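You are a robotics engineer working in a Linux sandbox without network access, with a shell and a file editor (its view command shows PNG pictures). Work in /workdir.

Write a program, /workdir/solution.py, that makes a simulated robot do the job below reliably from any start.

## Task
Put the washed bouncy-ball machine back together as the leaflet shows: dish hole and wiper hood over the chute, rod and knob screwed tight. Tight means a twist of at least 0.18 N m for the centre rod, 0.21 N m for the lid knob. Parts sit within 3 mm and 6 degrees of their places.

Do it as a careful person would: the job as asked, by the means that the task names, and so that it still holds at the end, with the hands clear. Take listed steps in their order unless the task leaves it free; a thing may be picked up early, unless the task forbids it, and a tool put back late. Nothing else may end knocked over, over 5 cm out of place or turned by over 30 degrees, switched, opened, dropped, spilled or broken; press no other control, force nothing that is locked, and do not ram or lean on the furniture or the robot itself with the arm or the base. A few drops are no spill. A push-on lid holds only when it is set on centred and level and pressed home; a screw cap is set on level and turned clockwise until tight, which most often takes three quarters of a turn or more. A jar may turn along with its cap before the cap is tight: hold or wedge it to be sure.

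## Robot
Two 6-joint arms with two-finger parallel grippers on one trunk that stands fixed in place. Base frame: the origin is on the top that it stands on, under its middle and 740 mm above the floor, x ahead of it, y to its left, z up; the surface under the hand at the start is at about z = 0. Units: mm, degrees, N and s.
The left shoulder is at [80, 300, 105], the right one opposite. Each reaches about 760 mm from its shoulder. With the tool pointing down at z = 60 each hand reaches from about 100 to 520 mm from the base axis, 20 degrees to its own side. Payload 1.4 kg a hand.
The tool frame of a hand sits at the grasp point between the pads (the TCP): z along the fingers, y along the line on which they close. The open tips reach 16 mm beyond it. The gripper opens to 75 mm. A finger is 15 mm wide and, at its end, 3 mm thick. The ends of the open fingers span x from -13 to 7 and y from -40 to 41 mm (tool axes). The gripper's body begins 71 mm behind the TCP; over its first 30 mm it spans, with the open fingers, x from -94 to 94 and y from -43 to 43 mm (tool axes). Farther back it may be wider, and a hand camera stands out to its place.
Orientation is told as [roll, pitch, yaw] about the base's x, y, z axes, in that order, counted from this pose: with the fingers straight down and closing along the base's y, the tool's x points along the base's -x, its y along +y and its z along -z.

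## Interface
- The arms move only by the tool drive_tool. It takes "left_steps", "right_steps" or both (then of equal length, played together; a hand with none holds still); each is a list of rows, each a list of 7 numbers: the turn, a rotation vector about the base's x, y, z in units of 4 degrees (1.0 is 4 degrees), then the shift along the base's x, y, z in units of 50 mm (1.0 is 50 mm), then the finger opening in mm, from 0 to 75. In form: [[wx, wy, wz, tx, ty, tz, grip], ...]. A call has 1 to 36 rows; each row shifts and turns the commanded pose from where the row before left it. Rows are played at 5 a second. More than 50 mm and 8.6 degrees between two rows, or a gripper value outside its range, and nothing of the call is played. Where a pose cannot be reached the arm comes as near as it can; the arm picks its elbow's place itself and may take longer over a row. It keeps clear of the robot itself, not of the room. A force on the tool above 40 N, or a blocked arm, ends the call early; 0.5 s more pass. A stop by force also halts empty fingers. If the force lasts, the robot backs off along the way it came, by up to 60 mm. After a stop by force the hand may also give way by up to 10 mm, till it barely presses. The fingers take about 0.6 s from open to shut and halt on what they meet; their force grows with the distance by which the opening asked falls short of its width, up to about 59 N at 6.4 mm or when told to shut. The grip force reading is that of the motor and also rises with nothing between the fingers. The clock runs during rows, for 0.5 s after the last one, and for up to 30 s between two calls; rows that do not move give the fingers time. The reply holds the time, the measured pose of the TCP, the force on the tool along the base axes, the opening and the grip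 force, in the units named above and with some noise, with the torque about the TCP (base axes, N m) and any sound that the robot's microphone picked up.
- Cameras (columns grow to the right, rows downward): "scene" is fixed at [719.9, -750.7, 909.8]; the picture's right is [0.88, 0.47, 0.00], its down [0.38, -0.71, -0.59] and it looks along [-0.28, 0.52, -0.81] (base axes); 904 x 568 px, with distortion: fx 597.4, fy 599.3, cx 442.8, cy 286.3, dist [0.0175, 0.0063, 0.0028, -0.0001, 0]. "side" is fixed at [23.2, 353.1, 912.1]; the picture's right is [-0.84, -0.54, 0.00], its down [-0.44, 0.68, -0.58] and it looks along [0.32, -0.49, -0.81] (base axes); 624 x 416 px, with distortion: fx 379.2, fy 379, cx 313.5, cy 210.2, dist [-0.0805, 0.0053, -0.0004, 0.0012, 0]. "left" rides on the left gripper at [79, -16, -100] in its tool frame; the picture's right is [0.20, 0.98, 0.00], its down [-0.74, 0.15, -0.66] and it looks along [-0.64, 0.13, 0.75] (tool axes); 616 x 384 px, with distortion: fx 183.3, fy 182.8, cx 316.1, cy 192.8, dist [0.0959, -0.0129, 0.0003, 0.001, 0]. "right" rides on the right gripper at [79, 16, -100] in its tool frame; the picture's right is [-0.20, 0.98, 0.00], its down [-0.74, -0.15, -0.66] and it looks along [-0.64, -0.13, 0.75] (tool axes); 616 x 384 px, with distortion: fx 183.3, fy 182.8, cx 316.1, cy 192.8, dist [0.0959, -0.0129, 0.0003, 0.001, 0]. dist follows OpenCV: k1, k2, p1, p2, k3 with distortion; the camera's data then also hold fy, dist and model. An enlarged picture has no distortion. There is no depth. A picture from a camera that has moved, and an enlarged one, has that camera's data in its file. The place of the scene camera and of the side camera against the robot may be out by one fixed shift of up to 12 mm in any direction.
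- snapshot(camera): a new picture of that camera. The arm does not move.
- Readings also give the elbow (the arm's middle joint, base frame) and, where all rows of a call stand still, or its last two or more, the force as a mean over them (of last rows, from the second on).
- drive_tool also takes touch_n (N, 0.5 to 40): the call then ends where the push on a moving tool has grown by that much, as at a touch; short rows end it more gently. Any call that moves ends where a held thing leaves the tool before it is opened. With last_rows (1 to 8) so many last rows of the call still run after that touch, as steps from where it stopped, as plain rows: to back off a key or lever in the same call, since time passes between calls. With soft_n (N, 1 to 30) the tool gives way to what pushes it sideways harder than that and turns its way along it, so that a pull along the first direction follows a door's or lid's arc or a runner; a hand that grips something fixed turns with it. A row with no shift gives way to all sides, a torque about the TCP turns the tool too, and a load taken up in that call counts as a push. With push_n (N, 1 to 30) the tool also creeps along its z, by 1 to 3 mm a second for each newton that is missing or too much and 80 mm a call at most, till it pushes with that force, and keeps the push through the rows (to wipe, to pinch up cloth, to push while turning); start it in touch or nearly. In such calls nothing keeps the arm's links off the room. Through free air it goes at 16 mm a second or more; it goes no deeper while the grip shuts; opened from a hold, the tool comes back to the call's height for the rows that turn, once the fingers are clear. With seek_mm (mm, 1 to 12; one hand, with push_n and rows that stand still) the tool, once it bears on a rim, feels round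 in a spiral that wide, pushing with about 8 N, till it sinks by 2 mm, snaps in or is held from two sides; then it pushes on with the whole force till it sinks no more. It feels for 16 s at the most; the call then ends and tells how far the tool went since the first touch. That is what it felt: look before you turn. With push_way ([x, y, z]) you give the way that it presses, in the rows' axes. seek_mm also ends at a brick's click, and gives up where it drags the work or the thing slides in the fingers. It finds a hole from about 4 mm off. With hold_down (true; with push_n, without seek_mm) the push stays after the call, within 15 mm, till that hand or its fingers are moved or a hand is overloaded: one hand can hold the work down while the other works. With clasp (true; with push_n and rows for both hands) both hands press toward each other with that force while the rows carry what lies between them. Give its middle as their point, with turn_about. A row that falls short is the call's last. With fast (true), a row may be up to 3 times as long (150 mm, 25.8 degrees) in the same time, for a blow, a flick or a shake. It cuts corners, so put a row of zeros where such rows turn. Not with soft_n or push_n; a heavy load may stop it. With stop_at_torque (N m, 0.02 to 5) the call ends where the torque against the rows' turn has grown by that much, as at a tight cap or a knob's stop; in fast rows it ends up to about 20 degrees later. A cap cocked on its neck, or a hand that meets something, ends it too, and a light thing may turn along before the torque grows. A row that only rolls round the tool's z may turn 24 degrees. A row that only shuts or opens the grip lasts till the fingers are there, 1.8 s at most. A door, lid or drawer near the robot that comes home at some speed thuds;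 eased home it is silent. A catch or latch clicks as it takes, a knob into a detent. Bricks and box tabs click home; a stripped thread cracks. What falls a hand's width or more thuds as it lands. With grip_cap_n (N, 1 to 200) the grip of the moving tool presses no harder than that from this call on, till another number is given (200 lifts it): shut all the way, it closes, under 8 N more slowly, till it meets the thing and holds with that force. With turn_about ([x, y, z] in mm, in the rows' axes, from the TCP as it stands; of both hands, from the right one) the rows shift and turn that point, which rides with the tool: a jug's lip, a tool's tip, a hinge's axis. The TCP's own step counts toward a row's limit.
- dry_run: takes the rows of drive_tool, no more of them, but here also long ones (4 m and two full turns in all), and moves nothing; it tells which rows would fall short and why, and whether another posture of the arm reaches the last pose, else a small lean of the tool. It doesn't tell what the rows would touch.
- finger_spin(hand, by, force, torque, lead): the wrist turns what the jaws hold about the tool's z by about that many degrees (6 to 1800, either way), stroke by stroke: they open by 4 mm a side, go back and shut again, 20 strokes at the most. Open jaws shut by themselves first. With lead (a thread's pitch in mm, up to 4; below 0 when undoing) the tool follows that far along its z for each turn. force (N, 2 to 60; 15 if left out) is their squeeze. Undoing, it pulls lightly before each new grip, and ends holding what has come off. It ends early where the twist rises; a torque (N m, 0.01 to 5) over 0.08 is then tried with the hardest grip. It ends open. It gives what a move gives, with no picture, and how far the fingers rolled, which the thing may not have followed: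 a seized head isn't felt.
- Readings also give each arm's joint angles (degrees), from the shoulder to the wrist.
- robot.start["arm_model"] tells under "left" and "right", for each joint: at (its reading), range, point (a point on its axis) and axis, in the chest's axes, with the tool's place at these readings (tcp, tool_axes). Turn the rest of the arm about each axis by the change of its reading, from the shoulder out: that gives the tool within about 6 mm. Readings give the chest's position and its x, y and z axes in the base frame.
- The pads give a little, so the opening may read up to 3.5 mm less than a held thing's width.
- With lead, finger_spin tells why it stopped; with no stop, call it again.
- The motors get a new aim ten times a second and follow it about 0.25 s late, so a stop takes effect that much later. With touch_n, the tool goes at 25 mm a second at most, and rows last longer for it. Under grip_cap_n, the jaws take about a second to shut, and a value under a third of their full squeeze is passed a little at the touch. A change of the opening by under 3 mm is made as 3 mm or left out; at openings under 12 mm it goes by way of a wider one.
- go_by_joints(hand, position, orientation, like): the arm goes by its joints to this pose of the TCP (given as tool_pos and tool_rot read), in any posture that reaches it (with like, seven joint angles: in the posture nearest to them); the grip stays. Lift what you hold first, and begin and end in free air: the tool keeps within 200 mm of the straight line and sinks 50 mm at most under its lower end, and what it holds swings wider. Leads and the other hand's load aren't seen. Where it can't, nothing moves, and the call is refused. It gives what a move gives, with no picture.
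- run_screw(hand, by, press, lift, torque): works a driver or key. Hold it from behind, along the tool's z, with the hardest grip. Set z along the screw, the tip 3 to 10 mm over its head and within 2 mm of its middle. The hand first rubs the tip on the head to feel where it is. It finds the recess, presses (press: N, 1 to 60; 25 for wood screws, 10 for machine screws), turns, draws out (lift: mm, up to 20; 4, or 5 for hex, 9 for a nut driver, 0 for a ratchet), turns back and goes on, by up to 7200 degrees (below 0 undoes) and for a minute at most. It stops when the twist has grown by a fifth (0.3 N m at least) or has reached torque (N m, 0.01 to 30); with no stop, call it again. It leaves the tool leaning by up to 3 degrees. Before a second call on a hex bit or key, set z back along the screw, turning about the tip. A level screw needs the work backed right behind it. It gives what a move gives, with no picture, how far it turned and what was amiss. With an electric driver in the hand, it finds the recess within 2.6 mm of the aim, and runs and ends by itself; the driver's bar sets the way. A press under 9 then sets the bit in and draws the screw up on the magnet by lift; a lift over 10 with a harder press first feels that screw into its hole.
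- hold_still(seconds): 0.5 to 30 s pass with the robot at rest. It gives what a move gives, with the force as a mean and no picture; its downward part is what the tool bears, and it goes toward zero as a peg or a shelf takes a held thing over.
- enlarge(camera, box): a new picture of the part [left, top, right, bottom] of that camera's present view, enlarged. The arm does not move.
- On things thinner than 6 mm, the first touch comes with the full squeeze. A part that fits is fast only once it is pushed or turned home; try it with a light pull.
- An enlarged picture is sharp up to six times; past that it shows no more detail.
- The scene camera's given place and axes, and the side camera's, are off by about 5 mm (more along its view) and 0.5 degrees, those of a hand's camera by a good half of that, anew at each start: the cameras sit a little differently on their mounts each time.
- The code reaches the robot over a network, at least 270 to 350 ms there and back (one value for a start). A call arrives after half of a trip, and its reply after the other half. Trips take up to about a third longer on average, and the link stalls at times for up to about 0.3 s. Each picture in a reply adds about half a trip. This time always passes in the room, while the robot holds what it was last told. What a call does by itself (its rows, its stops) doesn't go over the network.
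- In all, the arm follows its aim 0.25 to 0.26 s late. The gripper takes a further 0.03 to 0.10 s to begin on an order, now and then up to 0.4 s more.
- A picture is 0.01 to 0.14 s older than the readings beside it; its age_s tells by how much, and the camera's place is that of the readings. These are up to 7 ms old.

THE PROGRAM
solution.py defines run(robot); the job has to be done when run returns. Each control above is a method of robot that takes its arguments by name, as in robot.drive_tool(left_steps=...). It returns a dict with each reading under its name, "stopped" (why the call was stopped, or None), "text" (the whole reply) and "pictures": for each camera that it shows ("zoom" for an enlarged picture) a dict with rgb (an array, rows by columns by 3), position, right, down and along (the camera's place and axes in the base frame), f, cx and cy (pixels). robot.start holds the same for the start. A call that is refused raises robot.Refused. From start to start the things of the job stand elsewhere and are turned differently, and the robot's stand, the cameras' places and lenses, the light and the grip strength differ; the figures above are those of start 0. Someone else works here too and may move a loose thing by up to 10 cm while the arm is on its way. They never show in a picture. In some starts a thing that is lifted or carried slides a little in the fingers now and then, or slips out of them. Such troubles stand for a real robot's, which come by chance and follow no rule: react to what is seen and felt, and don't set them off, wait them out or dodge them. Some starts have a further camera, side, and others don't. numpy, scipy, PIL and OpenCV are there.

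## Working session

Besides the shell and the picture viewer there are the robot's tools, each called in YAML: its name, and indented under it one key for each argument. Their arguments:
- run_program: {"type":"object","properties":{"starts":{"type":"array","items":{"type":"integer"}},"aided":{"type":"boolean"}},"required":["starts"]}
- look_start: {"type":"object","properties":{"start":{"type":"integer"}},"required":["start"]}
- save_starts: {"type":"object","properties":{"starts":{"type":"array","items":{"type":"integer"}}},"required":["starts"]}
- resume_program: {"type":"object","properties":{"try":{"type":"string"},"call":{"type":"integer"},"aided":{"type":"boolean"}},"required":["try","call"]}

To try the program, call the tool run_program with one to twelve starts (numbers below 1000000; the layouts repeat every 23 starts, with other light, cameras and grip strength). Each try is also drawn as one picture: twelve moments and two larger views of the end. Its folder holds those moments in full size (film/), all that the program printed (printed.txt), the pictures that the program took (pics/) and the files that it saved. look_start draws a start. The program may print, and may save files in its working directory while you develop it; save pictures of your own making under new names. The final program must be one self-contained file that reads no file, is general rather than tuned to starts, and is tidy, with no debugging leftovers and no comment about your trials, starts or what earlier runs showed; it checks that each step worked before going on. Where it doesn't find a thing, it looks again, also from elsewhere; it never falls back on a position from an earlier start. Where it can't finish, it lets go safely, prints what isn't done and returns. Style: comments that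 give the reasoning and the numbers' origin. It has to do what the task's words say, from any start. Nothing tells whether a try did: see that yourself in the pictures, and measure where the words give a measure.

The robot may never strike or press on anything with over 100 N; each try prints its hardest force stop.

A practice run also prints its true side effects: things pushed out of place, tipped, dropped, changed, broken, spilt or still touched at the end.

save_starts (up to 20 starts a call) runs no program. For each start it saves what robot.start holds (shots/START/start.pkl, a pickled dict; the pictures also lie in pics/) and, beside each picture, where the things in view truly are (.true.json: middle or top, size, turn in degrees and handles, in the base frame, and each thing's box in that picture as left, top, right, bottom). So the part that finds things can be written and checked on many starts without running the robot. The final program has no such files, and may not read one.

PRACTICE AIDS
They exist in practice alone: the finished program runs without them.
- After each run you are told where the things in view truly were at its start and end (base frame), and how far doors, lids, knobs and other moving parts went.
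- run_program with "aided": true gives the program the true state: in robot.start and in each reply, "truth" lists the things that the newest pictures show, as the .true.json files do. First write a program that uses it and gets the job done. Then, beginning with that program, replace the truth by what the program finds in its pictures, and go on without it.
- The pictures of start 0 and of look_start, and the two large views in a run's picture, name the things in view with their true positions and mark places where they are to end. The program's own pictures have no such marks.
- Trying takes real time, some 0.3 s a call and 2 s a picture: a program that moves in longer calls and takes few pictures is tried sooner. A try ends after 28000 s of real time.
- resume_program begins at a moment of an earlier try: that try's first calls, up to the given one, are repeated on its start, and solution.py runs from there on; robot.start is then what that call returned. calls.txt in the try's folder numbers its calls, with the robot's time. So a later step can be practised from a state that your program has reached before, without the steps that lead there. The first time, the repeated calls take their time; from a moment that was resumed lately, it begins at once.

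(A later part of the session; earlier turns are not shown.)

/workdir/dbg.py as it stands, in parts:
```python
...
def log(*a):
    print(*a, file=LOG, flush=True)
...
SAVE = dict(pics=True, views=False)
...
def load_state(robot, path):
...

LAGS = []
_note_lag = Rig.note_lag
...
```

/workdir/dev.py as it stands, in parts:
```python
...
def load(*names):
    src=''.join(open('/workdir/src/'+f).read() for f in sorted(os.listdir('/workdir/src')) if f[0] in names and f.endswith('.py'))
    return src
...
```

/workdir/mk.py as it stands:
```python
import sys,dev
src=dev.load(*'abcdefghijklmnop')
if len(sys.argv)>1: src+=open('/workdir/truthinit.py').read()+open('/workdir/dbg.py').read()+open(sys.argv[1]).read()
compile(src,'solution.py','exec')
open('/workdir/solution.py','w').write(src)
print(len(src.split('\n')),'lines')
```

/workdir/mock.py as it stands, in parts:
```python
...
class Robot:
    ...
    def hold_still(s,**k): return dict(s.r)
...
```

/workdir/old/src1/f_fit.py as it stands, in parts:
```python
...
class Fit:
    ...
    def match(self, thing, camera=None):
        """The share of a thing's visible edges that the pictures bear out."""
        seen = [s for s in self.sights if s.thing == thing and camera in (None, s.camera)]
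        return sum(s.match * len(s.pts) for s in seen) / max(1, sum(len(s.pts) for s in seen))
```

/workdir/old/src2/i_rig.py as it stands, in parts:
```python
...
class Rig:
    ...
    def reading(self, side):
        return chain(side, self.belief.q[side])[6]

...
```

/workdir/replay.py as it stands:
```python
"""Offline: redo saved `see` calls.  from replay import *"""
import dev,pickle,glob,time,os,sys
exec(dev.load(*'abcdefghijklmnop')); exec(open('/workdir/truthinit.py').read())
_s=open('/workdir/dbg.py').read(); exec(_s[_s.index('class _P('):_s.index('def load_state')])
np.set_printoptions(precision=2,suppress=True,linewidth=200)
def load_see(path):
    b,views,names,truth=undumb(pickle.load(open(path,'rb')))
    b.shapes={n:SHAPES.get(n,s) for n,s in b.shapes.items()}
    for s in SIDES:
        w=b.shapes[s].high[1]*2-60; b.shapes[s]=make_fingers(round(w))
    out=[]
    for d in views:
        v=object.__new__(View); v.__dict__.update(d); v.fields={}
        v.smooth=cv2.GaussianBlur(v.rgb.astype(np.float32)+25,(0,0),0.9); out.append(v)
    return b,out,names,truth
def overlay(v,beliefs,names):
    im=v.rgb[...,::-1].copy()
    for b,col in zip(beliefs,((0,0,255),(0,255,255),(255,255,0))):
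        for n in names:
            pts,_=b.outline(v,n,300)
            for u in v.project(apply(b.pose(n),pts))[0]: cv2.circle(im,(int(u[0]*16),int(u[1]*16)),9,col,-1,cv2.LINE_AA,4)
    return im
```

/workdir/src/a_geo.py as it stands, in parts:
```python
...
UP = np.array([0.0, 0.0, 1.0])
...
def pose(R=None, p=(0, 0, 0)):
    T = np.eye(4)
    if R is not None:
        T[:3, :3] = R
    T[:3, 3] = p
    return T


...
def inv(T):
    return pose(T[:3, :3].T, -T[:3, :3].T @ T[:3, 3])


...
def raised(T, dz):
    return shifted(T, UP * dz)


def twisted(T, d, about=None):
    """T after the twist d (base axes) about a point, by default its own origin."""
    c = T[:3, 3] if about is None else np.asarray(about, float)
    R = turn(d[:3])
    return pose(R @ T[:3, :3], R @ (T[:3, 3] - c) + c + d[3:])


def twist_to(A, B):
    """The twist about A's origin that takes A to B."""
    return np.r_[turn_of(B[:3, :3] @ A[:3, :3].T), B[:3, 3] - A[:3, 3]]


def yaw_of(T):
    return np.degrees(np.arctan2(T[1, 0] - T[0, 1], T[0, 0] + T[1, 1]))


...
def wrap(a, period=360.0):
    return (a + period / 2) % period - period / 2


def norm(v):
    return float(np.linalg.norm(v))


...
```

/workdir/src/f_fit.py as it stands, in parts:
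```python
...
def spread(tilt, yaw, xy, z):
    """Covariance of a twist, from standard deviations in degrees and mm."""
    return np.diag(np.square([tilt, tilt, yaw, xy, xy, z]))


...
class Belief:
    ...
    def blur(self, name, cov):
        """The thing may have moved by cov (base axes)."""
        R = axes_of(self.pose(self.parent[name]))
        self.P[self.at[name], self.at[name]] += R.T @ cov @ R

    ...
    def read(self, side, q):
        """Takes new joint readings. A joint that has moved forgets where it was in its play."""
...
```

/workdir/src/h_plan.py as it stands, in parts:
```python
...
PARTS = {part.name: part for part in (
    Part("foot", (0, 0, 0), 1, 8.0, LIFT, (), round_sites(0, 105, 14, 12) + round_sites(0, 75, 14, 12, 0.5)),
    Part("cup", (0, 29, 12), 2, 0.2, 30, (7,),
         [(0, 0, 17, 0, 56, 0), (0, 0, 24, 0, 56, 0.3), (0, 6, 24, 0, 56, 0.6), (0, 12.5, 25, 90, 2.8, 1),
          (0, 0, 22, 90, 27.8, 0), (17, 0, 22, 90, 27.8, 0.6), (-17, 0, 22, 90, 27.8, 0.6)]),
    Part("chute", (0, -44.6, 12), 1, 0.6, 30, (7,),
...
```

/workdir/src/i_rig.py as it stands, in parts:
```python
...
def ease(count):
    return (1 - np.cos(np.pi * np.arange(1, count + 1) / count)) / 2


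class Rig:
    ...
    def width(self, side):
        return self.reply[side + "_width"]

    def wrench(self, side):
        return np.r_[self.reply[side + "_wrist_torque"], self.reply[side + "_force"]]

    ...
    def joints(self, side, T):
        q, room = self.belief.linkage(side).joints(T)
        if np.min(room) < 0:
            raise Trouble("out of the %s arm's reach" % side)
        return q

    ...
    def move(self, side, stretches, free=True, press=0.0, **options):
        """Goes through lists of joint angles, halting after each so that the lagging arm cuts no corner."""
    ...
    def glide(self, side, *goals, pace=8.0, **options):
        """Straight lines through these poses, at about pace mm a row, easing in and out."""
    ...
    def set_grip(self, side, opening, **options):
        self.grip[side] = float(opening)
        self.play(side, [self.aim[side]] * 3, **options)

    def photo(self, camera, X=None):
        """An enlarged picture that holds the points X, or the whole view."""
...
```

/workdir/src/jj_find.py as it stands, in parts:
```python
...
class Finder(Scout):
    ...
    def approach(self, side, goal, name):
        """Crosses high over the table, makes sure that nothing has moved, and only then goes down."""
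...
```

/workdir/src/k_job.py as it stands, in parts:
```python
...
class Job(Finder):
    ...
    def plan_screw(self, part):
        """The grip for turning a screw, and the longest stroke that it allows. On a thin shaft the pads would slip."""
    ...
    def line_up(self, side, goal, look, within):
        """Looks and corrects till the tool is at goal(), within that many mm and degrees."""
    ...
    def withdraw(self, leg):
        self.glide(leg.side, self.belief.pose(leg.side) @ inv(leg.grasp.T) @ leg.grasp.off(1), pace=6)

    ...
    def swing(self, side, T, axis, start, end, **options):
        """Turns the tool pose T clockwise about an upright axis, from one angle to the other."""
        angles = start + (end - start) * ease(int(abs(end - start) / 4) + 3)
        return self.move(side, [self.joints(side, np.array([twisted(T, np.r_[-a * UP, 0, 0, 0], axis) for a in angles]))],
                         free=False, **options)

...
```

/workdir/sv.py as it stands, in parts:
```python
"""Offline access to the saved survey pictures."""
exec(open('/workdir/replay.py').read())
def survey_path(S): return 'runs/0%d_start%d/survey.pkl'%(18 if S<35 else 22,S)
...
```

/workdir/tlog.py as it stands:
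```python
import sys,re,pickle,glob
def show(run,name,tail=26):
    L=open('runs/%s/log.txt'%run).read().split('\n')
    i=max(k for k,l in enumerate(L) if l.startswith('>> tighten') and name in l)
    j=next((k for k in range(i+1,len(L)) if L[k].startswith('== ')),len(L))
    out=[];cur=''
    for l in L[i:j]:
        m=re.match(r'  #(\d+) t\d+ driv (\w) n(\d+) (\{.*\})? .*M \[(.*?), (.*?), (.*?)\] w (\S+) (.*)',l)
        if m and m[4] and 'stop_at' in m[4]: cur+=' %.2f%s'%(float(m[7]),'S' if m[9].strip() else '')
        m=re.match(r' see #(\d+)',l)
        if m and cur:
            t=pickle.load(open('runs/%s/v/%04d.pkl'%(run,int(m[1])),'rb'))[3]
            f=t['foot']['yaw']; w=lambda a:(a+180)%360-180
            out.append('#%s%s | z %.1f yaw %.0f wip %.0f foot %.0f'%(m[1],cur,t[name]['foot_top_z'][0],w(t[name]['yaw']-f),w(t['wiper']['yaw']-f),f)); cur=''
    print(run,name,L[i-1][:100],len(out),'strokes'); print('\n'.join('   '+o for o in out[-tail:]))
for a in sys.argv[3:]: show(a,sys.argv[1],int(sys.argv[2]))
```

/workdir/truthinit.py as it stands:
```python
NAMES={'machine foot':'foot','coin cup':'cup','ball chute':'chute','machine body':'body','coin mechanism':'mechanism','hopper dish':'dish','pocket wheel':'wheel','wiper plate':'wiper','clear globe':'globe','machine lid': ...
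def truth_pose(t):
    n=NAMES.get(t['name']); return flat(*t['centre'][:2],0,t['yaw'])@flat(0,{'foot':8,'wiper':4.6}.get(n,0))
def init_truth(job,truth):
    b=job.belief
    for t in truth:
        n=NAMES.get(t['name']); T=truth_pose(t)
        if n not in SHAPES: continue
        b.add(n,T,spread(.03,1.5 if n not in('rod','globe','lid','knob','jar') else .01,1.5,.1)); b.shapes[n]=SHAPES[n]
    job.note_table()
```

View /workdir/view/a.png

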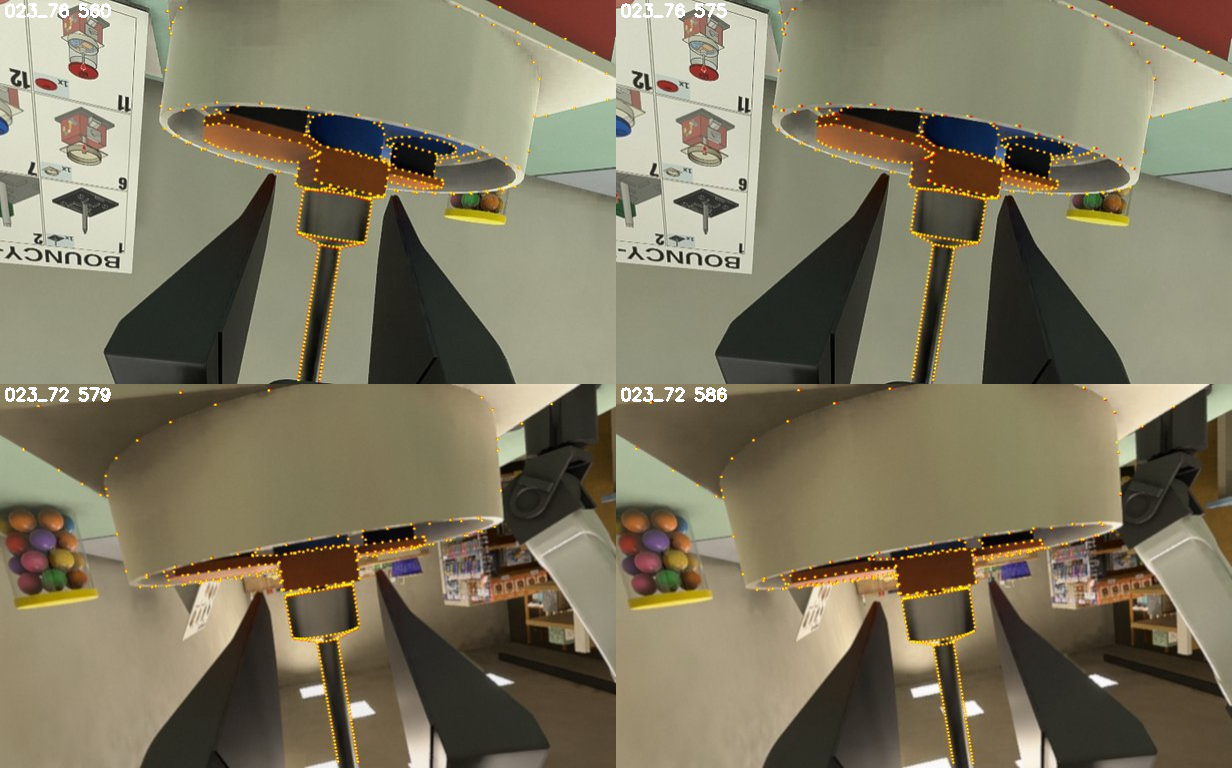

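```bash
cd /workdir; sed -i "s/out.append('#%s%s | z %.1f yaw %.0f wip %.0f foot %.0f'%(m\[1\],cur,t\[name\]\['foot_top_z'\]\[0\],w(t\[name\]\['yaw'\]-f),w(t\['wiper'\]\['yaw'\]-f),f)); cur=''/out.append('#%s%s | z %.0f yaw %.0f rod %.0f wip %.0f lid %.0f foot %.0f'%(m[1],cur,t[name]['foot_top_z'][0],w(t[name]['yaw']-f),w(t['rod']['yaw']-f),w(t['wiper']['yaw']-f),w(t['lid']['yaw']-f),f)); cur=''/" tlog.py; python3 tlog.py knob 6 023_start69 023_start72 023_start73 023_start76 023_start87 023_start71 | cut -c1-140; grep -h "TEXT" runs/023_*/log.txt | sed 's/[0-9.-]\+/N/g' | sort | uniq -c | sort -rn | cut -c1-200 | head; grep -h "crack\|click\|thud" runs/023_*/log.txt | head -5 | cut -c1-200
```

```text
023_start69 knob   #798 t1955 driv r n17  [181.3, -472.2, 396.9] F [0.1, 0.4, -2.5] M [0.02, -0.02, -0.01] w 38.1   17 strokes
   #877 0.08 0.08 0.06 0.07 0.09 0.09 | z 256 yaw 30 rod -15 wip -5 lid 176 foot -119
   #887 0.05 0.12 0.07 0.11 0.09 0.09 | z 256 yaw -60 rod -15 wip -5 lid 176 foot -119
   #897 0.04 0.09 0.04 0.06 0.05 0.11 | z 256 yaw -149 rod -15 wip -5 lid 176 foot -119
   #907 0.12 0.09 0.10 0.11 0.13 0.15 | z 256 yaw 122 rod -15 wip -5 lid 176 foot -119
   #917 0.14 0.12 0.21 0.17 0.26 0.17 | z 256 yaw 36 rod -15 wip -4 lid 176 foot -119
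   #926 0.25 0.42 0.36 0.33 0.82 | z 256 yaw -21 rod -15 wip -3 lid 176 foot -119
023_start72 knob == LEG #716 knob left g 10 lean 60 low 7 w 31.4 cost 1.8 sweep 90 0s 22 strokes
   #842 0.08 0.01 0.06 0.05 0.08 0.06 | z 256 yaw -47 rod 92 wip -6 lid 148 foot 90
   #852 0.05 0.07 0.08 0.07 0.04 0.05 | z 256 yaw -137 rod 91 wip -6 lid 148 foot 90
   #862 0.07 0.09 0.05 0.08 0.03 0.04 | z 256 yaw 134 rod 91 wip -6 lid 148 foot 90
   #872 -0.04 0.08 0.11 0.13 0.23 0.17 | z 256 yaw 54 rod 56 wip -6 lid 148 foot 90
   #882 0.18 0.35 0.33 0.26 0.28 0.32 | z 256 yaw 23 rod 26 wip -6 lid 149 foot 89
   #890 0.22 0.31 0.35 0.37 | z 256 yaw 21 rod 24 wip -6 lid 149 foot 89
023_start73 knob == LEG #716 knob right g 10 lean 60 low 7 w 31.4 cost 1.8 sweep 90 0s 17 strokes
   #812 0.06 0.06 0.08 0.04 0.09 0.14 | z 256 yaw 106 rod -99 wip 4 lid -73 foot -178
   #822 0.11 0.01 0.05 0.11 0.08 0.09 | z 256 yaw 16 rod -98 wip 4 lid -73 foot -178
   #832 0.07 0.19 0.18 0.28 0.23 0.10 | z 256 yaw -52 rod -103 wip 1 lid -73 foot -178
   #842 0.36 0.17 0.27 0.25 0.27 0.25 | z 256 yaw -55 rod -105 wip 1 lid -73 foot -178
   #852 0.30 0.17 0.33 0.18 0.27 0.19 | z 256 yaw -58 rod -109 wip -6 lid -74 foot -178
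   #862 0.57 0.24 0.33 0.26 0.24 0.34 | z 256 yaw -59 rod -110 wip -6 lid -73 foot -179
023_start76 knob == LEG #713 knob left g 9 lean 52 low 7 w 31.4 cost 1.6 sweep 65 0s 31 strokes
   #885 0.05 0.03 0.07 0.15 | z 256 yaw -55 rod -156 wip -6 lid -89 foot -3
   #893 0.07 0.03 0.12 0.10 | z 256 yaw -118 rod -157 wip -6 lid -89 foot -3
   #901 0.06 0.06 0.03 0.06 | z 256 yaw 178 rod -157 wip -6 lid -89 foot -3
   #909 0.11 0.09 0.14 0.23 | z 256 yaw 117 rod 168 wip -6 lid -89 foot -3
   #917 0.34 0.40 0.29 0.15 | z 256 yaw 88 rod 141 wip -7 lid -89 foot -3
   #922 0.41 | z 256 yaw 86 rod 139 wip -6 lid -88 foot -4
023_start87 knob == LEG #759 knob right g 9 lean 52 low 7 w 31.4 cost 1.6 sweep 65 0s 28 strokes
   #907 0.10 0.13 0.14 0.17 | z 256 yaw 7 rod 111 wip -1 lid 60 foot -90
   #915 0.20 0.24 0.25 0.24 | z 256 yaw -36 rod 111 wip -1 lid 60 foot -90
   #923 0.31 0.25 0.35 0.22 | z 256 yaw -62 rod 110 wip -1 lid 60 foot -90
   #931 0.30 0.35 0.21 0.15 | z 256 yaw -67 rod 110 wip -1 lid 60 foot -90
   #939 0.30 0.23 0.30 0.20 | z 256 yaw -70 rod 110 wip -1 lid 60 foot -90
   #946 0.28 0.26 0.41 | z 256 yaw -72 rod 110 wip -1 lid 60 foot -90
023_start71 knob == LEG #965 knob right g 9 lean 52 low 7 w 31.4 cost 1.8 sweep 90 0s 19 strokes
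   #1065 0.09 0.07 0.07 0.08 0.05 0.10 | z 256 yaw 139 rod -79 wip -5 lid 114 foot -87
   #1075 0.06 0.12 0.09 0.07 0.11 0.16 | z 256 yaw 51 rod -79 wip -5 lid 114 foot -87
   #1085 0.22 0.23 0.17 0.24 0.64 0.29 | z 256 yaw -33 rod -79 wip -5 lid 114 foot -87
   #1095 0.17 0.26 0.32 0.32 0.31 0.12 | z 256 yaw -48 rod -79 wip -4 lid 114 foot -87
   #1105 0.25 0.33 0.28 0.29 0.35 0.22 | z 256 yaw -52 rod -79 wip -3 lid 114 foot -87
   #1112 0.29 0.19 0.36 | z 256 yaw -57 rod -79 wip -3 lid 114 foot -87
      2      TEXT left hand out of reach, approached as far as the arm can: row N (row N: the arm would meet the robot's body; short by N mm and N degrees)
      1      TEXT stopped in row N (right hand): the torque grew by the amount asked; the commanded pose is now the measured one
      1      TEXT heard: thud | stopped in row N (left hand): the held thing left the tool; the commanded pose is now the measured one
     TEXT heard: thud | stopped in row 21 (left hand): the held thing left the tool; the commanded pose is now the measured one
```

```bash
cd /workdir; cat > turns.py <<'E'
import sys,re,pickle,glob,numpy as np
for d in sorted(glob.glob('runs/%s_*'%sys.argv[1])):
    L=open(d+'/log.txt').read().split('\n'); line=d[-7:]
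    marks={}
    for l in L:
        m=re.match(r'>> (release|tighten|pick) #(\d+) (rod|knob|globe)',l)
        if m: marks[m[1],m[3]]=int(m[2])
    if ('tighten','knob') not in marks: continue
    S=[(int(f[-8:-4]),pickle.load(open(f,'rb'))[3]) for f in sorted(glob.glob(d+'/v/*.pkl')) if int(f[-8:-4])>=marks['release','rod']]
    def total(name,a,b):
        y=np.array([t[name]['yaw'] for n,t in S if a<=n<=b]); return -((np.diff(y)+300)%360-300).sum()
    r=marks['release','rod']; g=marks['pick','globe']; k=marks['release','knob']
    a,b=total('rod',r,g),total('rod',g,9999)
    print(line,'rod %d + %d = %d'%(a,b,a+b),'knob %d (on rod %d)'%(total('knob',k,9999),total('knob',k,9999)-total('rod',k,9999)),'z0',[t['rod']['foot_top_z'][0] for n,t in S if n>=r][0],'end',S[-1][1]['rod']['foot_top_z'],S[-1][1]['knob']['foot_top_z'],'wiper',(S[-1][1]['wiper']['yaw']-S[-1][1]['foot']['yaw']+180)%360-180)
E
python3 turns.py 023
```

```text
start69 rod 2289 + 0 = 2289 knob 1519 (on rod 1519) z0 159.0 end [154.0, 269.0] [256.0, 275.0] wiper -3.0
start71 rod 2317 + 0 = 2317 knob 1468 (on rod 1468) z0 159.0 end [153.0, 269.0] [256.0, 275.0] wiper -3.0
start72 rod 1878 + 505 = 2383 knob 1839 (on rod 1334) z0 159.0 end [153.0, 268.0] [256.0, 275.0] wiper -6.0
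start73 rod 2516 + -66 = 2450 knob 1247 (on rod 1284) z0 159.0 end [153.0, 268.0] [256.0, 275.0] wiper -6.0
start74 rod 2364 + 0 = 2364 knob 1444 (on rod 1444) z0 159.0 end [153.0, 269.0] [256.0, 275.0] wiper -4.0
start76 rod 1830 + 551 = 2381 knob 1886 (on rod 1334) z0 159.0 end [153.0, 268.0] [256.0, 275.0] wiper -6.0
start78 rod 2362 + 1 = 2363 knob 1442 (on rod 1442) z0 159.0 end [153.0, 269.0] [256.0, 275.0] wiper -5.0
start83 rod 2364 + 1 = 2365 knob 1429 (on rod 1428) z0 159.0 end [153.0, 269.0] [256.0, 275.0] wiper -5.0
start85 rod 2365 + 1 = 2366 knob 1441 (on rod 1440) z0 159.0 end [153.0, 269.0] [256.0, 275.0] wiper -4.0
start87 rod 2166 + 1 = 2167 knob 1596 (on rod 1595) z0 159.0 end [154.0, 269.0] [256.0, 275.0] wiper -1.0
```

```bash
cd /workdir; cat > /tmp/t.py <<'E'
exec(open('replay.py').read()); exec(_s[_s.index('def load_state'):_s.index('LAGS = []')])
for d in sorted(glob.glob('runs/023_*')):
    line=d[-2:]
    for f in sorted(glob.glob(d+'/state_*.pkl')):
        j=load_state(None,f); n,t,_=pickle.load(open(f,'rb'))
        if 'rod' in j.machine:
            line+=' | %s %.1f(%d) z%.1f rz%.1f'%(j.machine[-1][0]+('T'*len(j.tight)),yaw_of(j.belief.value['wiper']),wrap(t['wiper']['yaw']-t['foot']['yaw']),j.belief.value['wiper'][2,3],j.belief.value['rod'][2,3])
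    print(line)
E
python3 - < /tmp/t.py; python3 tlog.py rod 3 023_start74 023_start78 023_start83 023_start85| cut -c1-140;  python3 tlog.py knob 4 023_start74 023_start78 023_start83 023_start85| cut -c1-140; cat src/b_kin.py | grep -n "def give" -A14
```

```text
69 | r -0.3(-1) z131.1 rz159.6 | rT -1.3(-5) z130.8 rz153.3 | gT -4.4(-5) z130.8 rz153.4 | lT -5.0(-5) z130.7 rz153.4 | kT -5.2(-5) z130.7 rz153.5 | kTT -5.2(-3) z130.7 rz153.6
70
71 | r -0.4(0) z130.4 rz158.6 | rT 0.5(-5) z130.3 rz152.6 | gT -0.5(-5) z130.3 rz153.0 | lT -2.1(-5) z130.0 rz152.9 | kT -3.6(-5) z130.0 rz152.8 | kTT -4.3(-3) z130.0 rz152.8
72 | r 0.0(0) z130.7 rz158.7 | rT 0.8(5) z130.6 rz154.8 | gT 3.2(4) z130.8 rz154.7 | lT 3.4(3) z130.7 rz154.6 | kT 2.6(1) z131.0 rz154.7 | kTT 2.4(-6) z131.0 rz154.8
73 | r -0.5(0) z130.4 rz159.1 | rT -1.1(-7) z130.5 rz152.5 | gT -2.7(-4) z130.2 rz152.7 | lT -3.6(-4) z130.2 rz152.6 | kT -3.8(2) z130.1 rz152.6 | kTT -3.9(-6) z130.2 rz152.7
74 | r 0.1(0) z130.2 rz158.4 | rT 0.1(-6) z130.3 rz153.1 | gT 0.3(-6) z130.3 rz153.0 | lT -2.0(-6) z130.4 rz152.9 | kT -3.5(-6) z130.4 rz152.8 | kTT -5.1(-4) z130.4 rz152.8
76 | r 0.3(0) z130.3 rz158.6 | rT 0.6(5) z130.1 rz153.9 | gT 3.6(4) z130.0 rz154.0 | gT 4.2(4) z129.9 rz153.9 | lT 4.3(3) z129.8 rz154.1 | kT 3.6(2) z129.8 rz154.0 | kTT 2.7(-6) z129.8 rz154.0
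78 | r 0.2(0) z131.2 rz158.7 | rT -1.4(-6) z131.0 rz153.1 | gT -4.9(-5) z130.8 rz153.1 | lT -4.7(-5) z130.7 rz153.2 | kT -5.1(-5) z130.6 rz153.6 | kTT -5.1(-5) z130.6 rz153.6
82
83 | r -0.2(0) z130.6 rz159.2 | rT -0.4(-6) z130.5 rz153.1 | gT -4.1(-5) z130.6 rz153.1 | lT -4.8(-5) z130.7 rz153.1 | kT -5.3(-5) z130.6 rz153.2 | kTT -5.3(-5) z130.6 rz153.2
85 | r 0.1(0) z130.8 rz158.0 | rT 0.2(-5) z130.4 rz153.2 | gT -3.9(-6) z130.6 rz153.3 | lT -4.2(-6) z130.8 rz153.4 | kT -4.5(-6) z130.8 rz153.5 | kTT -4.4(-4) z130.8 rz153.5
87 | r 0.2(0) z131.0 rz160.0 | rT 0.5(-5) z131.1 rz154.3 | gT -1.7(-3) z131.0 rz153.9 | lT -2.1(-2) z131.1 rz154.0 | kT -2.1(-2) z131.1 rz154.0 | kTT -1.9(-1) z131.1 rz154.1
023_start74 rod   #409 t924 driv r n22  [179.4, -474.8, 397.2] F [0.9, 0.8, -0.8] M [0.02, -0.02, -0.07] w 15.2   21 strokes
   #545 0.08 0.03 0.06 0.06 0.05 0.10 0.07 0.06 | z 153 yaw 91 rod 91 wip -6 lid -158 foot -179
   #557 -0.03 0.05 0.08 0.33 0.29 0.51 0.30 0.27 | z 153 yaw 34 rod 34 wip -6 lid -158 foot -179
   #564 0.17 0.22 0.38 | z 153 yaw 34 rod 34 wip -6 lid -158 foot -179
023_start78 rod   #415 t985 driv r n33  [180.6, -471.9, 399.1] F [0.9, 0.6, 0.2] M [-0.06, -0.05, -0.03] w 15.2   20 strokes
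   #537 0.06 0.12 0.07 0.04 0.01 0.11 0.08 0.04 | z 153 yaw 12 rod 12 wip -3 lid -168 foot -96
   #549 0.08 0.00 -0.02 0.05 0.10 0.08 0.06 0.03 | z 153 yaw -112 rod -112 wip -6 lid -168 foot -96
   #558 0.03 0.06 0.32 0.55 0.32 | z 153 yaw -152 rod -152 wip -6 lid -168 foot -96
023_start83 rod == LEG #451 rod right g 3 lean 52 low 4 w 26 cost 2.7 sweep 120 0s 20 strokes
   #570 0.04 0.05 0.06 0.14 0.10 0.05 0.02 0.06 | z 153 yaw -180 rod -180 wip -2 lid 52 foot 85
   #582 0.08 0.06 0.07 0.03 0.10 0.05 0.01 0.10 | z 153 yaw 59 rod 59 wip -5 lid 52 foot 85
   #592 0.07 0.10 0.07 0.34 0.34 0.50 | z 153 yaw 7 rod 7 wip -6 lid 52 foot 85
023_start85 rod == LEG #527 rod right g 3 lean 52 low 4 w 26 cost 2.7 sweep 90 0s 28 strokes
   #693 0.04 0.09 0.08 0.11 0.11 0.43 | z 153 yaw 63 rod 63 wip -6 lid -57 foot 100
   #698 -0.02S | z 153 yaw 65 rod 65 wip -5 lid -57 foot 100
   #704 0.29 0.37 | z 153 yaw 65 rod 65 wip -5 lid -57 foot 100
023_start74 knob   #703 t1750 driv r n23  [180.9, -472.0, 398.1] F [-0.7, 0.1, -0.7] M [-0.04, -0.02, 0.0] w 38.8   18 strokes
   #831 0.11 0.26 0.05 0.13 0.23 0.17 | z 256 yaw 68 rod 34 wip -6 lid -77 foot -179
   #841 0.23 0.19 0.25 0.37 0.33 0.29 | z 256 yaw 5 rod 35 wip -5 lid -76 foot -180
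   #851 0.25 0.39 0.29 0.21 0.30 0.27 | z 256 yaw -2 rod 35 wip -4 lid -76 foot -180
   #858 0.25 0.27 0.34 | z 256 yaw -3 rod 35 wip -4 lid -76 foot -180
023_start78 knob   #698 t1812 driv r n32  [180.4, -471.7, 399.0] F [-0.2, 0.1, 0.1] M [0.01, -0.02, -0.03] w 38.8   17 strokes
   #813 0.09 0.03 0.08 0.05 0.05 0.08 | z 256 yaw 135 rod -153 wip -5 lid -149 foot -96
   #823 0.07 0.11 0.29 0.23 0.11 0.11 | z 256 yaw 46 rod -153 wip -5 lid -149 foot -96
   #833 0.19 0.36 0.29 0.34 0.32 0.21 | z 256 yaw -25 rod -153 wip -5 lid -149 foot -96
   #840 0.25 0.20 0.46 | z 256 yaw -29 rod -153 wip -5 lid -149 foot -96
023_start83 knob == LEG #715 knob left g 9 lean 52 low 7 w 31.4 cost 1.6 sweep 90 0s 17 strokes
   #818 0.12 0.08 0.09 0.03 0.10 0.05 | z 256 yaw -130 rod 6 wip -5 lid 145 foot 85
   #828 0.19 0.11 0.13 0.20 0.18 0.20 | z 256 yaw 141 rod 6 wip -5 lid 145 foot 85
   #838 0.17 0.25 0.22 0.32 0.34 0.26 | z 256 yaw 91 rod 6 wip -5 lid 145 foot 85
   #844 0.39 0.36 | z 256 yaw 83 rod 6 wip -5 lid 145 foot 85
023_start85 knob == LEG #818 knob right g 9 lean 52 low 7 w 31.4 cost 1.7 sweep 90 0s 17 strokes
   #924 0.10 0.09 0.03 0.17 0.05 0.13 | z 256 yaw 39 rod 65 wip -6 lid 83 foot 100
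   #934 0.06 0.11 0.14 0.14 0.18 0.17 | z 256 yaw -49 rod 65 wip -6 lid 83 foot 100
   #944 0.23 0.31 0.26 0.31 0.35 0.38 | z 256 yaw -111 rod 65 wip -5 lid 84 foot 99
   #950 0.31 0.44 | z 256 yaw -134 rod 65 wip -4 lid 84 foot 99
45:def give(side, q, wrench):
46-    """Degrees by which the soft joints yield to a torque and force (N m, N) at the TCP."""
47-    return SOFT * (jacobian(side, q).T @ (wrench * np.repeat([1, np.degrees(1e-3)], 3)))
48-
49-
50-def gravity(side, q):
51-    """Rough torque (N m) of the arm's weight on each joint; it only shapes the sag that is learnt."""
52-    frames = chain(side, q)
53-    axes = frames[np.arange(6), :3, [2, 1, 1, 1, 0, 2]]
54-    torque = np.zeros(6)
55-    for link, at, kg in ((1, (0, 0, 132), 1.4), (2, (-50, 0, 130), 1.0), (3, (-30, 0, 50), 0.45),
56-                         (4, (0, 0, 10), 0.4), (5, (9, 0, 76), 0.7)):
57-        moment = np.cross(apply(frames[link], at) - frames[:6, :3, 3], -9.81e-3 * kg * UP)
58-        torque[:link + 1] += (axes * moment).sum(1)[:link + 1]
59-    return torque
```

```bash
cd /workdir
ls runs/023_start74/state_*; cat prog_screw.py | head -30; cat > prog_x.py <<'E'
def run(robot):
    job = load_state(robot, '/workdir/runs/023_start74/state_0859.pkl'); self = job
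    SAVE['pics'] = True
    part = PARTS['knob']; leg = job.plan_screw(part); name, side, grasp = 'knob', leg.side, leg.grasp
    print(side, grasp.lean, leg.sweep)
    off = [0, 0]
    axis = lambda: self.belief.pose(name)[:3, 3]
    tool = lambda share=0: raised(pose(self.belief.pose("foot")[:3, :3], axis()) @ leg.take @ grasp.off(share) @ pose(p=(0, 0, off[0])), off[1])
    def look():
        self.belief.blur("foot", spread(0.02, 0.5, 0.3, 0.02))
        self.look(side, self.machine, axis() + 70 * np.vstack([np.eye(3), -np.eye(3)]))
    def yaw():
        self.photo(side); t = self.robot.truth; return t['knob']['yaw'], t['rod']['yaw'], t['foot']['yaw']
    ang = lambda: -yaw_of(self.belief.pose(side) @ inv(tool()))
    def home(a=0):
        self.set_grip(side, grasp.wide)
        at = lambda b, h: raised(twisted(tool(), np.r_[-b * UP, 0, 0, 0], axis()), h)
        s = ang()
        self.move(side, [self.joints(side, np.array([at(s + (a - s) * t, 7 * min(1, 3 * t)) for t in ease(int(abs(s - a) / 4) + 3)])), self.joints(side, np.array([at(a, 7 * (1 - t)) for t in ease(5)]))])
        look()
        miss = twist_to(self.belief.pose(side), at(a, 0))
        if norm(miss[3:]) > 1.5:
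            self.glide(side, at(a, 7), at(a, 0), pace=4); miss = twist_to(self.belief.pose(side), at(a, 0))
        log('RES   miss', miss[3:])
    def steps(a, b, n, label, **k):
        out = ''
        for s, e in zip(np.linspace(a, b, n + 1), np.linspace(a, b, n + 1)[1:]):
            st = self.swing(side, tool(), axis(), s, e, **k)
            out += ' %.2f%s@%.0f' % (self.wrench(side)[2], 'S' if st else '', ang())
            if st: break
        log('RES', label, out, 'w', self.width(side), 'grip', self.reply[side + '_grasp_force'], yaw())
    try:
        self.grip[side] = grasp.wide
        self.approach(side, lambda: tool(1), 'foot')
        self.line_up(side, lambda: tool(1), look, 2.0)
        self.glide(side, tool(), pace=5); home()
        for th in (0.1, 0.15, 0.2):
            steps(0, 60, 1, 'air %.2f' % th, stop_at_torque=th); home()
        steps(0, 90, 6, 'air'); home()
        for th in (0.2, 0.25, 0.3, 0.35, 0.4, 0.5):
            self.set_grip(side, 0); steps(0, 60, 1, 'tight %.2f' % th, stop_at_torque=th); home()
        for o in ((0, 0), (7, 4), (12, 7), (0, 4), (-3, -2)):
            off[:] = o; home(); self.set_grip(side, 0); steps(0, 90, 6, 'grip %s' % (o,))
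            log('RES   hold', [self.robot.hold_still(seconds=1)[side + '_wrist_torque'][2] for _ in range(3)])
        off[:] = 0, 0
        for k in range(3):
            home(90); self.set_grip(side, 0); steps(90, 0, 6, 'undo')
        for k in range(5):
            home(0); self.set_grip(side, 0)
            for a in range(0, 90, 30): steps(a, a + 30, 2, 'redo')
        home(0); self.withdraw(leg)
    except Exception: log(traceback.format_exc())
E
python3 mk.py prog_x.py
```

```text
runs/023_start74/state_0043.pkl
runs/023_start74/state_0093.pkl
runs/023_start74/state_0139.pkl
runs/023_start74/state_0187.pkl
runs/023_start74/state_0231.pkl
runs/023_start74/state_0236.pkl
runs/023_start74/state_0289.pkl
runs/023_start74/state_0334.pkl
runs/023_start74/state_0373.pkl
runs/023_start74/state_0408.pkl
runs/023_start74/state_0565.pkl
runs/023_start74/state_0602.pkl
runs/023_start74/state_0668.pkl
runs/023_start74/state_0702.pkl
runs/023_start74/state_0859.pkl
START = int(os.getcwd().split('start')[-1]) if 'start' in os.getcwd() else -1
def truth_find(self, name):
    log('>> FIND(truth)', name)
    for cam in self.lenses: self.photo(cam)
    T = truth_pose(self.robot.truth[name]); log('   moved by', (T - self.belief.pose(name))[:2, 3])
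    self.belief.add(name, T, spread(.03, 2, 2, .1))

Scout.find = truth_find
def collect(job):
    data = []
    def shoot(cam, boxes):
        h, w = job.lenses[cam]['rgb'].shape[:2]
        for b in boxes:
            box = [int(round(v)) for v in np.array(b) * [w, h, w, h]]
            p = dict(job.robot.enlarge(camera=cam, box=box)['pictures']['zoom']); p['rgb'] = cv2.imencode('.png', p['rgb'])[1]
            data.append((cam, box, p, {k: v for k, v in job.reply.items() if k not in ('pictures', 'truth')}))
    tiles = lambda rows: [(0, 0, 1, 1)] + [(i / 3, j / 3, (i + 1) / 3, (j + 1) / 3) for j in range(rows) for i in range(3)]
    for cam in job.lenses:
        if cam not in SIDES: shoot(cam, tiles(3))
    for side in SIDES:
        for out in (45, 0, -50):
            job.follow(side, [job.belief.q[side], folded(side, out, PEERING)])
            shoot(side, tiles(2))
        job.follow(side, [job.belief.q[side], folded(side)])
    pickle.dump((data, job.robot.truth), open('survey.pkl', 'wb'))

def calibrate(job):
    for cam in job.lenses:
        if cam not in SIDES: job.see(job.photo(cam), job.loose())
    for side in SIDES:
2386 lines
```

resume_program:
  try: "023_start74"
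  call: 859
  aided: true

```text
start 74: the program ran to its end; ended at 2737 s after 256 calls; force stops 0; side effects: none; picture: runs/024_start74/film.png
truly, at the start (base frame, mm): machine foot middle [298.0, -83.0, 82.0], turned -179.0 degrees; coin cup middle [180.0, -179.0, 18.0], turned -22.0 degrees; ball chute middle [437.0, 145.0, 17.0], turned -107.0 degrees; machine body middle [601.0, -53.0, 50.0], turned -131.0 degrees; coin mechanism middle [449.0, -106.0, 27.0], turned -130.0 degrees; hopper dish middle [182.0, 123.0, 19.0], turned 180.0 degrees; pocket wheel middle [222.0, -358.0, 12.0], turned -154.0 degrees; wiper plate middle [441.0, -219.0, 12.0], turned 159.0 degrees; clear globe middle [333.0, -604.0, 50.0], turned -156.0 degrees; machine lid middle [83.0, -545.0, 16.0], turned 23.0 degrees; centre rod middle [482.0, -415.0, 58.0], turned -52.0 degrees; lid knob middle [505.0, -354.0, 10.0], turned 169.0 degrees; sealed jar of bouncy balls middle [670.0, 180.0, 61.0], turned -90.0 degrees; ball machine leaflet middle [657.0, -487.0, 133.0], turned -91.0 degrees; red tape gun middle [229.0, 654.0, 29.0], turned 10.0 degrees
truly, at the end (base frame, mm): machine foot middle [286.0, -71.0, 82.0], turned 171.0 degrees; coin cup middle [280.0, -107.0, 30.0], turned 171.0 degrees; ball chute middle [293.0, -34.0, 29.0], turned 171.0 degrees; machine body middle [285.0, -79.0, 62.0], turned 171.0 degrees; coin mechanism middle [294.0, -24.0, 83.0], turned 171.0 degrees; hopper dish middle [285.0, -79.0, 124.0], turned 171.0 degrees; pocket wheel middle [285.0, -79.0, 128.0], turned 171.0 degrees; wiper plate middle [286.0, -74.0, 142.0], turned 166.0 degrees; clear globe middle [285.0, -79.0, 181.0], turned -49.0 degrees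; machine lid middle [285.0, -79.0, 240.0], turned 94.0 degrees; centre rod middle [285.0, -79.0, 211.0], turned -155.0 degrees; lid knob middle [285.0, -79.0, 265.0], turned 172.0 degrees
left 60 90
```

```bash
cd /workdir; grep "RES\|Trace\|Error\|TEXT" runs/024_start74/log.txt | cut -c1-170
```

```text
RES   miss [-0.48  0.22  1.28]
RES air 0.10  0.03@59 w 49.0 grip 0.1 (177.0, -145.0, -180.0)
RES   miss [0.23 0.18 0.05]
RES air 0.15  0.05@59 w 49.0 grip 0.0 (177.0, -145.0, -180.0)
RES   miss [-0.74  1.07 -2.03]
RES air 0.20  0.02@59 w 49.0 grip 0.1 (177.0, -145.0, -180.0)
RES   miss [-0.82  1.01 -0.12]
RES air  0.10@15 0.04@30 -0.02@45 0.04@60 0.01@75 0.02@90 w 49.0 grip 0.0 (177.0, -145.0, -180.0)
RES   miss [0.8  0.65 0.73]
RES tight 0.20  0.23@58 w 30.8 grip 55.3 (176.0, -145.0, -180.0)
RES   miss [0.52 0.74 0.04]
RES tight 0.25  0.30@58 w 31.2 grip 55.8 (175.0, -145.0, -180.0)
RES   miss [-0.25  0.39  0.01]
     TEXT stopped in row 4 (left hand): the torque grew by the amount asked; the commanded pose is now the measured one
RES tight 0.30  -0.12S@1 w 30.8 grip 55.3 (175.0, -145.0, -180.0)
RES   miss [-1.24  0.29  0.65]
     TEXT stopped in row 4 (left hand): the torque grew by the amount asked; the commanded pose is now the measured one
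RES tight 0.35  -0.11S@4 w 30.8 grip 56.3 (175.0, -145.0, -180.0)
RES   miss [-0.56 -0.08 -0.47]
     TEXT stopped in row 5 (left hand): the torque grew by the amount asked; the commanded pose is now the measured one
RES tight 0.40  -0.14S@5 w 30.8 grip 54.9 (175.0, -145.0, -180.0)
RES   miss [-1.03  0.18  0.94]
     TEXT stopped in row 5 (left hand): the torque grew by the amount asked; the commanded pose is now the measured one
RES tight 0.50  0.05S@5 w 30.8 grip 56.2 (175.0, -145.0, -180.0)
RES   miss [ 0.53 -0.2   0.27]
RES   miss [0.47 0.04 0.77]
RES grip (0, 0)  0.24@13 0.33@28 0.40@43 0.30@58 0.27@73 0.26@89 w 31.2 grip 55.7 (173.0, -145.0, -180.0)
RES   hold [0.26, 0.09, 0.05]
RES   miss [-1.29  0.39 -0.14]
RES grip (7, 4)  0.34@12 0.31@28 0.44@43 0.56@58 0.71@74 0.21@90 w 28.9 grip 55.9 (154.0, -154.0, 171.0)
RES   hold [0.37, 0.36, 0.34]
RES   miss [ 0.01 -0.3  -2.62]
     TEXT stopped in row 5 (left hand): the held thing left the tool; the commanded pose is now the measured one
RES grip (12, 7)  0.33@13 0.55@27 0.00S@43 w 0.0 grip 42.7 (153.0, -154.0, 171.0)
RES   hold [0.07, 0.04, 0.03]
RES   miss [-0.24  0.31  1.57]
RES grip (0, 4)  0.18@13 0.49@27 0.34@43 0.36@58 0.34@73 0.27@88 w 30.8 grip 55.8 (151.0, -154.0, 171.0)
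RES   hold [0.27, 0.27, 0.21]
RES   miss [-0.05  0.29  1.2 ]
RES grip (-3, -2)  0.29@13 0.38@28 0.38@42 0.35@58 0.36@73 0.30@88 w 30.8 grip 55.9 (150.0, -154.0, 171.0)
RES   hold [0.25, 0.27, 0.26]
RES   miss [-0.71 -0.23  0.58]
RES undo  -0.24@77 -0.12@62 -0.37@47 -0.18@32 -0.24@17 -0.18@1 w 31.2 grip 55.7 (154.0, -154.0, 171.0)
RES   miss [ 0.78  0.79 -0.36]
RES undo  -0.21@78 -0.23@63 -0.35@48 -0.36@33 -0.23@17 -0.20@2 w 30.8 grip 55.0 (-162.0, -154.0, 171.0)
RES   miss [-0.18  0.64 -0.83]
RES undo  -0.13@77 -0.28@62 -0.17@47 -0.17@32 -0.16@17 -0.12@1 w 31.2 grip 56.1 (-75.0, -154.0, 171.0)
RES   miss [-0.4   0.53  0.28]
RES redo  0.10@13 0.18@29 w 31.2 grip 55.4 (-102.0, -154.0, 171.0)
RES redo  0.18@43 0.12@58 w 30.8 grip 54.1 (-124.0, -154.0, 171.0)
RES redo  0.19@73 0.31@89 w 30.8 grip 54.4 (-151.0, -154.0, 171.0)
RES   miss [ 0.13  0.74 -0.14]
RES redo  0.27@13 0.40@27 w 30.8 grip 56.3 (-177.0, -154.0, 171.0)
RES redo  0.30@43 0.28@58 w 30.8 grip 55.2 (180.0, -154.0, 171.0)
RES redo  0.26@73 0.26@88 w 30.8 grip 56.1 (179.0, -154.0, 171.0)
RES   miss [-0.55  0.48 -0.38]
RES redo  0.30@12 0.30@28 w 30.8 grip 56.2 (178.0, -154.0, 171.0)
RES redo  0.25@43 0.25@58 w 30.8 grip 56.1 (177.0, -154.0, 171.0)
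RES redo  0.24@73 0.18@88 w 30.8 grip 56.7 (176.0, -154.0, 171.0)
RES   miss [-0.86  0.29  0.3 ]
RES redo  0.29@13 0.27@28 w 30.8 grip 56.2 (176.0, -155.0, 171.0)
RES redo  0.30@43 0.19@58 w 30.8 grip 55.8 (175.0, -155.0, 171.0)
RES redo  0.23@73 0.12@89 w 30.8 grip 56.2 (174.0, -155.0, 171.0)
RES   miss [ 0.34 -0.35 -0.8 ]
RES redo  0.33@12 0.26@28 w 30.8 grip 55.8 (174.0, -155.0, 171.0)
RES redo  0.38@43 0.22@58 w 30.8 grip 56.5 (173.0, -155.0, 171.0)
RES redo  0.24@73 0.33@89 w 30.8 grip 56.1 (172.0, -155.0, 171.0)
RES   miss [ 1.08  0.07 -0.95]
```

```bash
cd /workdir; grep -B9 "RES grip (7\|RES grip (12\|RES grip (0, 4" runs/024_start74/log.txt | grep driv | cut -c1-170; python3 - <<'E'
import pickle,glob
for f in sorted(glob.glob('/workdir/runs/023_*/state_*.pkl')):
    pass
import re
for d in sorted(glob.glob('/workdir/runs/023_*')):
    print(d[-2:], open(d+'/calls.txt').read().split('\n')[60][:200]); break
E
grep -h "RES grip (7" -B12 runs/024_start74/log.txt | grep see; ls runs/024_start74/o | tr '\n' ' '
```

```text
  #955 t2389 driv l n3  [302.5, -90.5, 279.5] F [0.1, 1.6, -0.2] M [-0.07, -0.03, -0.02] w 30.8  
  #956 t2392 driv l n7  [304.3, -90.9, 280.0] F [0.6, -3.5, 0.7] M [-0.11, -0.05, 0.34] w 30.8  
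  #957 t2394 driv l n7  [306.7, -94.3, 280.7] F [1.2, -6.2, 1.3] M [0.02, 0.12, 0.31] w 30.0  
  #958 t2396 driv l n7  [307.9, -98.4, 281.3] F [2.2, -4.8, -1.0] M [-0.17, 0.02, 0.44] w 29.6  
  #959 t2398 driv l n7  [304.5, -100.5, 281.5] F [-1.3, -5.1, -0.9] M [-0.13, -0.03, 0.56] w 29.3  
  #960 t2401 driv l n7  [292.4, -93.3, 280.1] F [-6.4, -0.8, -1.5] M [0.04, -0.12, 0.71] w 29.3  
  #961 t2403 driv l n7  [286.8, -95.3, 280.0] F [1.5, -5.3, 3.9] M [0.18, 0.23, 0.21] w 28.9  
  #967 t2418 driv l n32  [304.0, -91.8, 277.2] F [-0.4, -1.5, 1.9] M [0.05, 0.06, -0.04] w 49.8  
  #969 t2423 driv l n13  [292.9, -79.3, 282.5] F [-0.1, -1.6, 1.3] M [0.03, 0.04, 0.01] w 49.8  
  #970 t2425 driv l n3  [293.1, -79.1, 282.0] F [0.5, -0.6, 0.0] M [0.15, -0.04, 0.16] w 30.8  
  #971 t2427 driv l n7  [295.1, -82.6, 282.4] F [2.3, -4.7, 2.7] M [-0.05, 0.01, 0.33] w 29.6  
  #972 t2429 driv l n7  [297.7, -86.2, 282.6] F [0.0, -5.2, 0.5] M [-0.04, 0.11, 0.55] w 29.3  
  #973 t2431 driv l n7  [295.2, -87.7, 295.0] F [-1.1, -0.5, -0.6] M [-0.08, -0.02, 0.0] w 0.0 stopped in row 5 (left hand): the held thing left the tool; the commanded p
  #981 t2448 driv l n11  [283.0, -76.7, 281.3] F [0.6, -1.4, 1.1] M [0.03, 0.02, -0.03] w 49.8  
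  #982 t2450 driv l n3  [282.9, -77.0, 281.4] F [0.7, -2.9, 1.5] M [0.11, -0.05, -0.09] w 30.8  
  #983 t2452 driv l n7  [285.7, -75.6, 281.9] F [-0.3, -1.6, 0.2] M [-0.28, 0.05, 0.18] w 31.2  
  #984 t2454 driv l n7  [285.6, -74.1, 282.3] F [-1.9, -2.6, 2.1] M [-0.08, 0.1, 0.49] w 30.8  
  #985 t2457 driv l n7  [288.7, -76.6, 282.7] F [0.7, -2.6, -0.6] M [0.0, 0.19, 0.34] w 31.2  
  #986 t2459 driv l n7  [288.7, -74.2, 282.7] F [-1.6, -0.8, -1.5] M [-0.02, 0.3, 0.36] w 30.8  
  #987 t2461 driv l n7  [290.3, -71.8, 282.4] F [-2.9, -0.3, -1.8] M [-0.14, 0.17, 0.34] w 31.2  
  #988 t2463 driv l n7  [291.5, -71.0, 282.5] F [-2.2, 1.1, -1.6] M [0.1, 0.31, 0.27] w 30.8  
69 61 180.7 s drive_tool
 see #954 left 0.6s foot 0.00/0 err[ 0.9 -2.9 -0.1] yaw0.5 tilt0.5/0.0; glob 0.36/38; lid 0.42/404; knob 0.73/122 
0862.jpg 0864.jpg 0866.jpg 0870.jpg 0875.jpg 0881.jpg 0887.jpg 0898.jpg 0904.jpg 0910.jpg 0916.jpg 0923.jpg 0929.jpg 0935.jpg 0939.jpg 0954.jpg 0968.jpg 0980.jpg 0995.jpg 1009.jpg 1021.jpg 1033.jpg 1045.jpg 1059.jpg 1073.jpg 1086.jpg 1100.jpg 1114.jpg 
```

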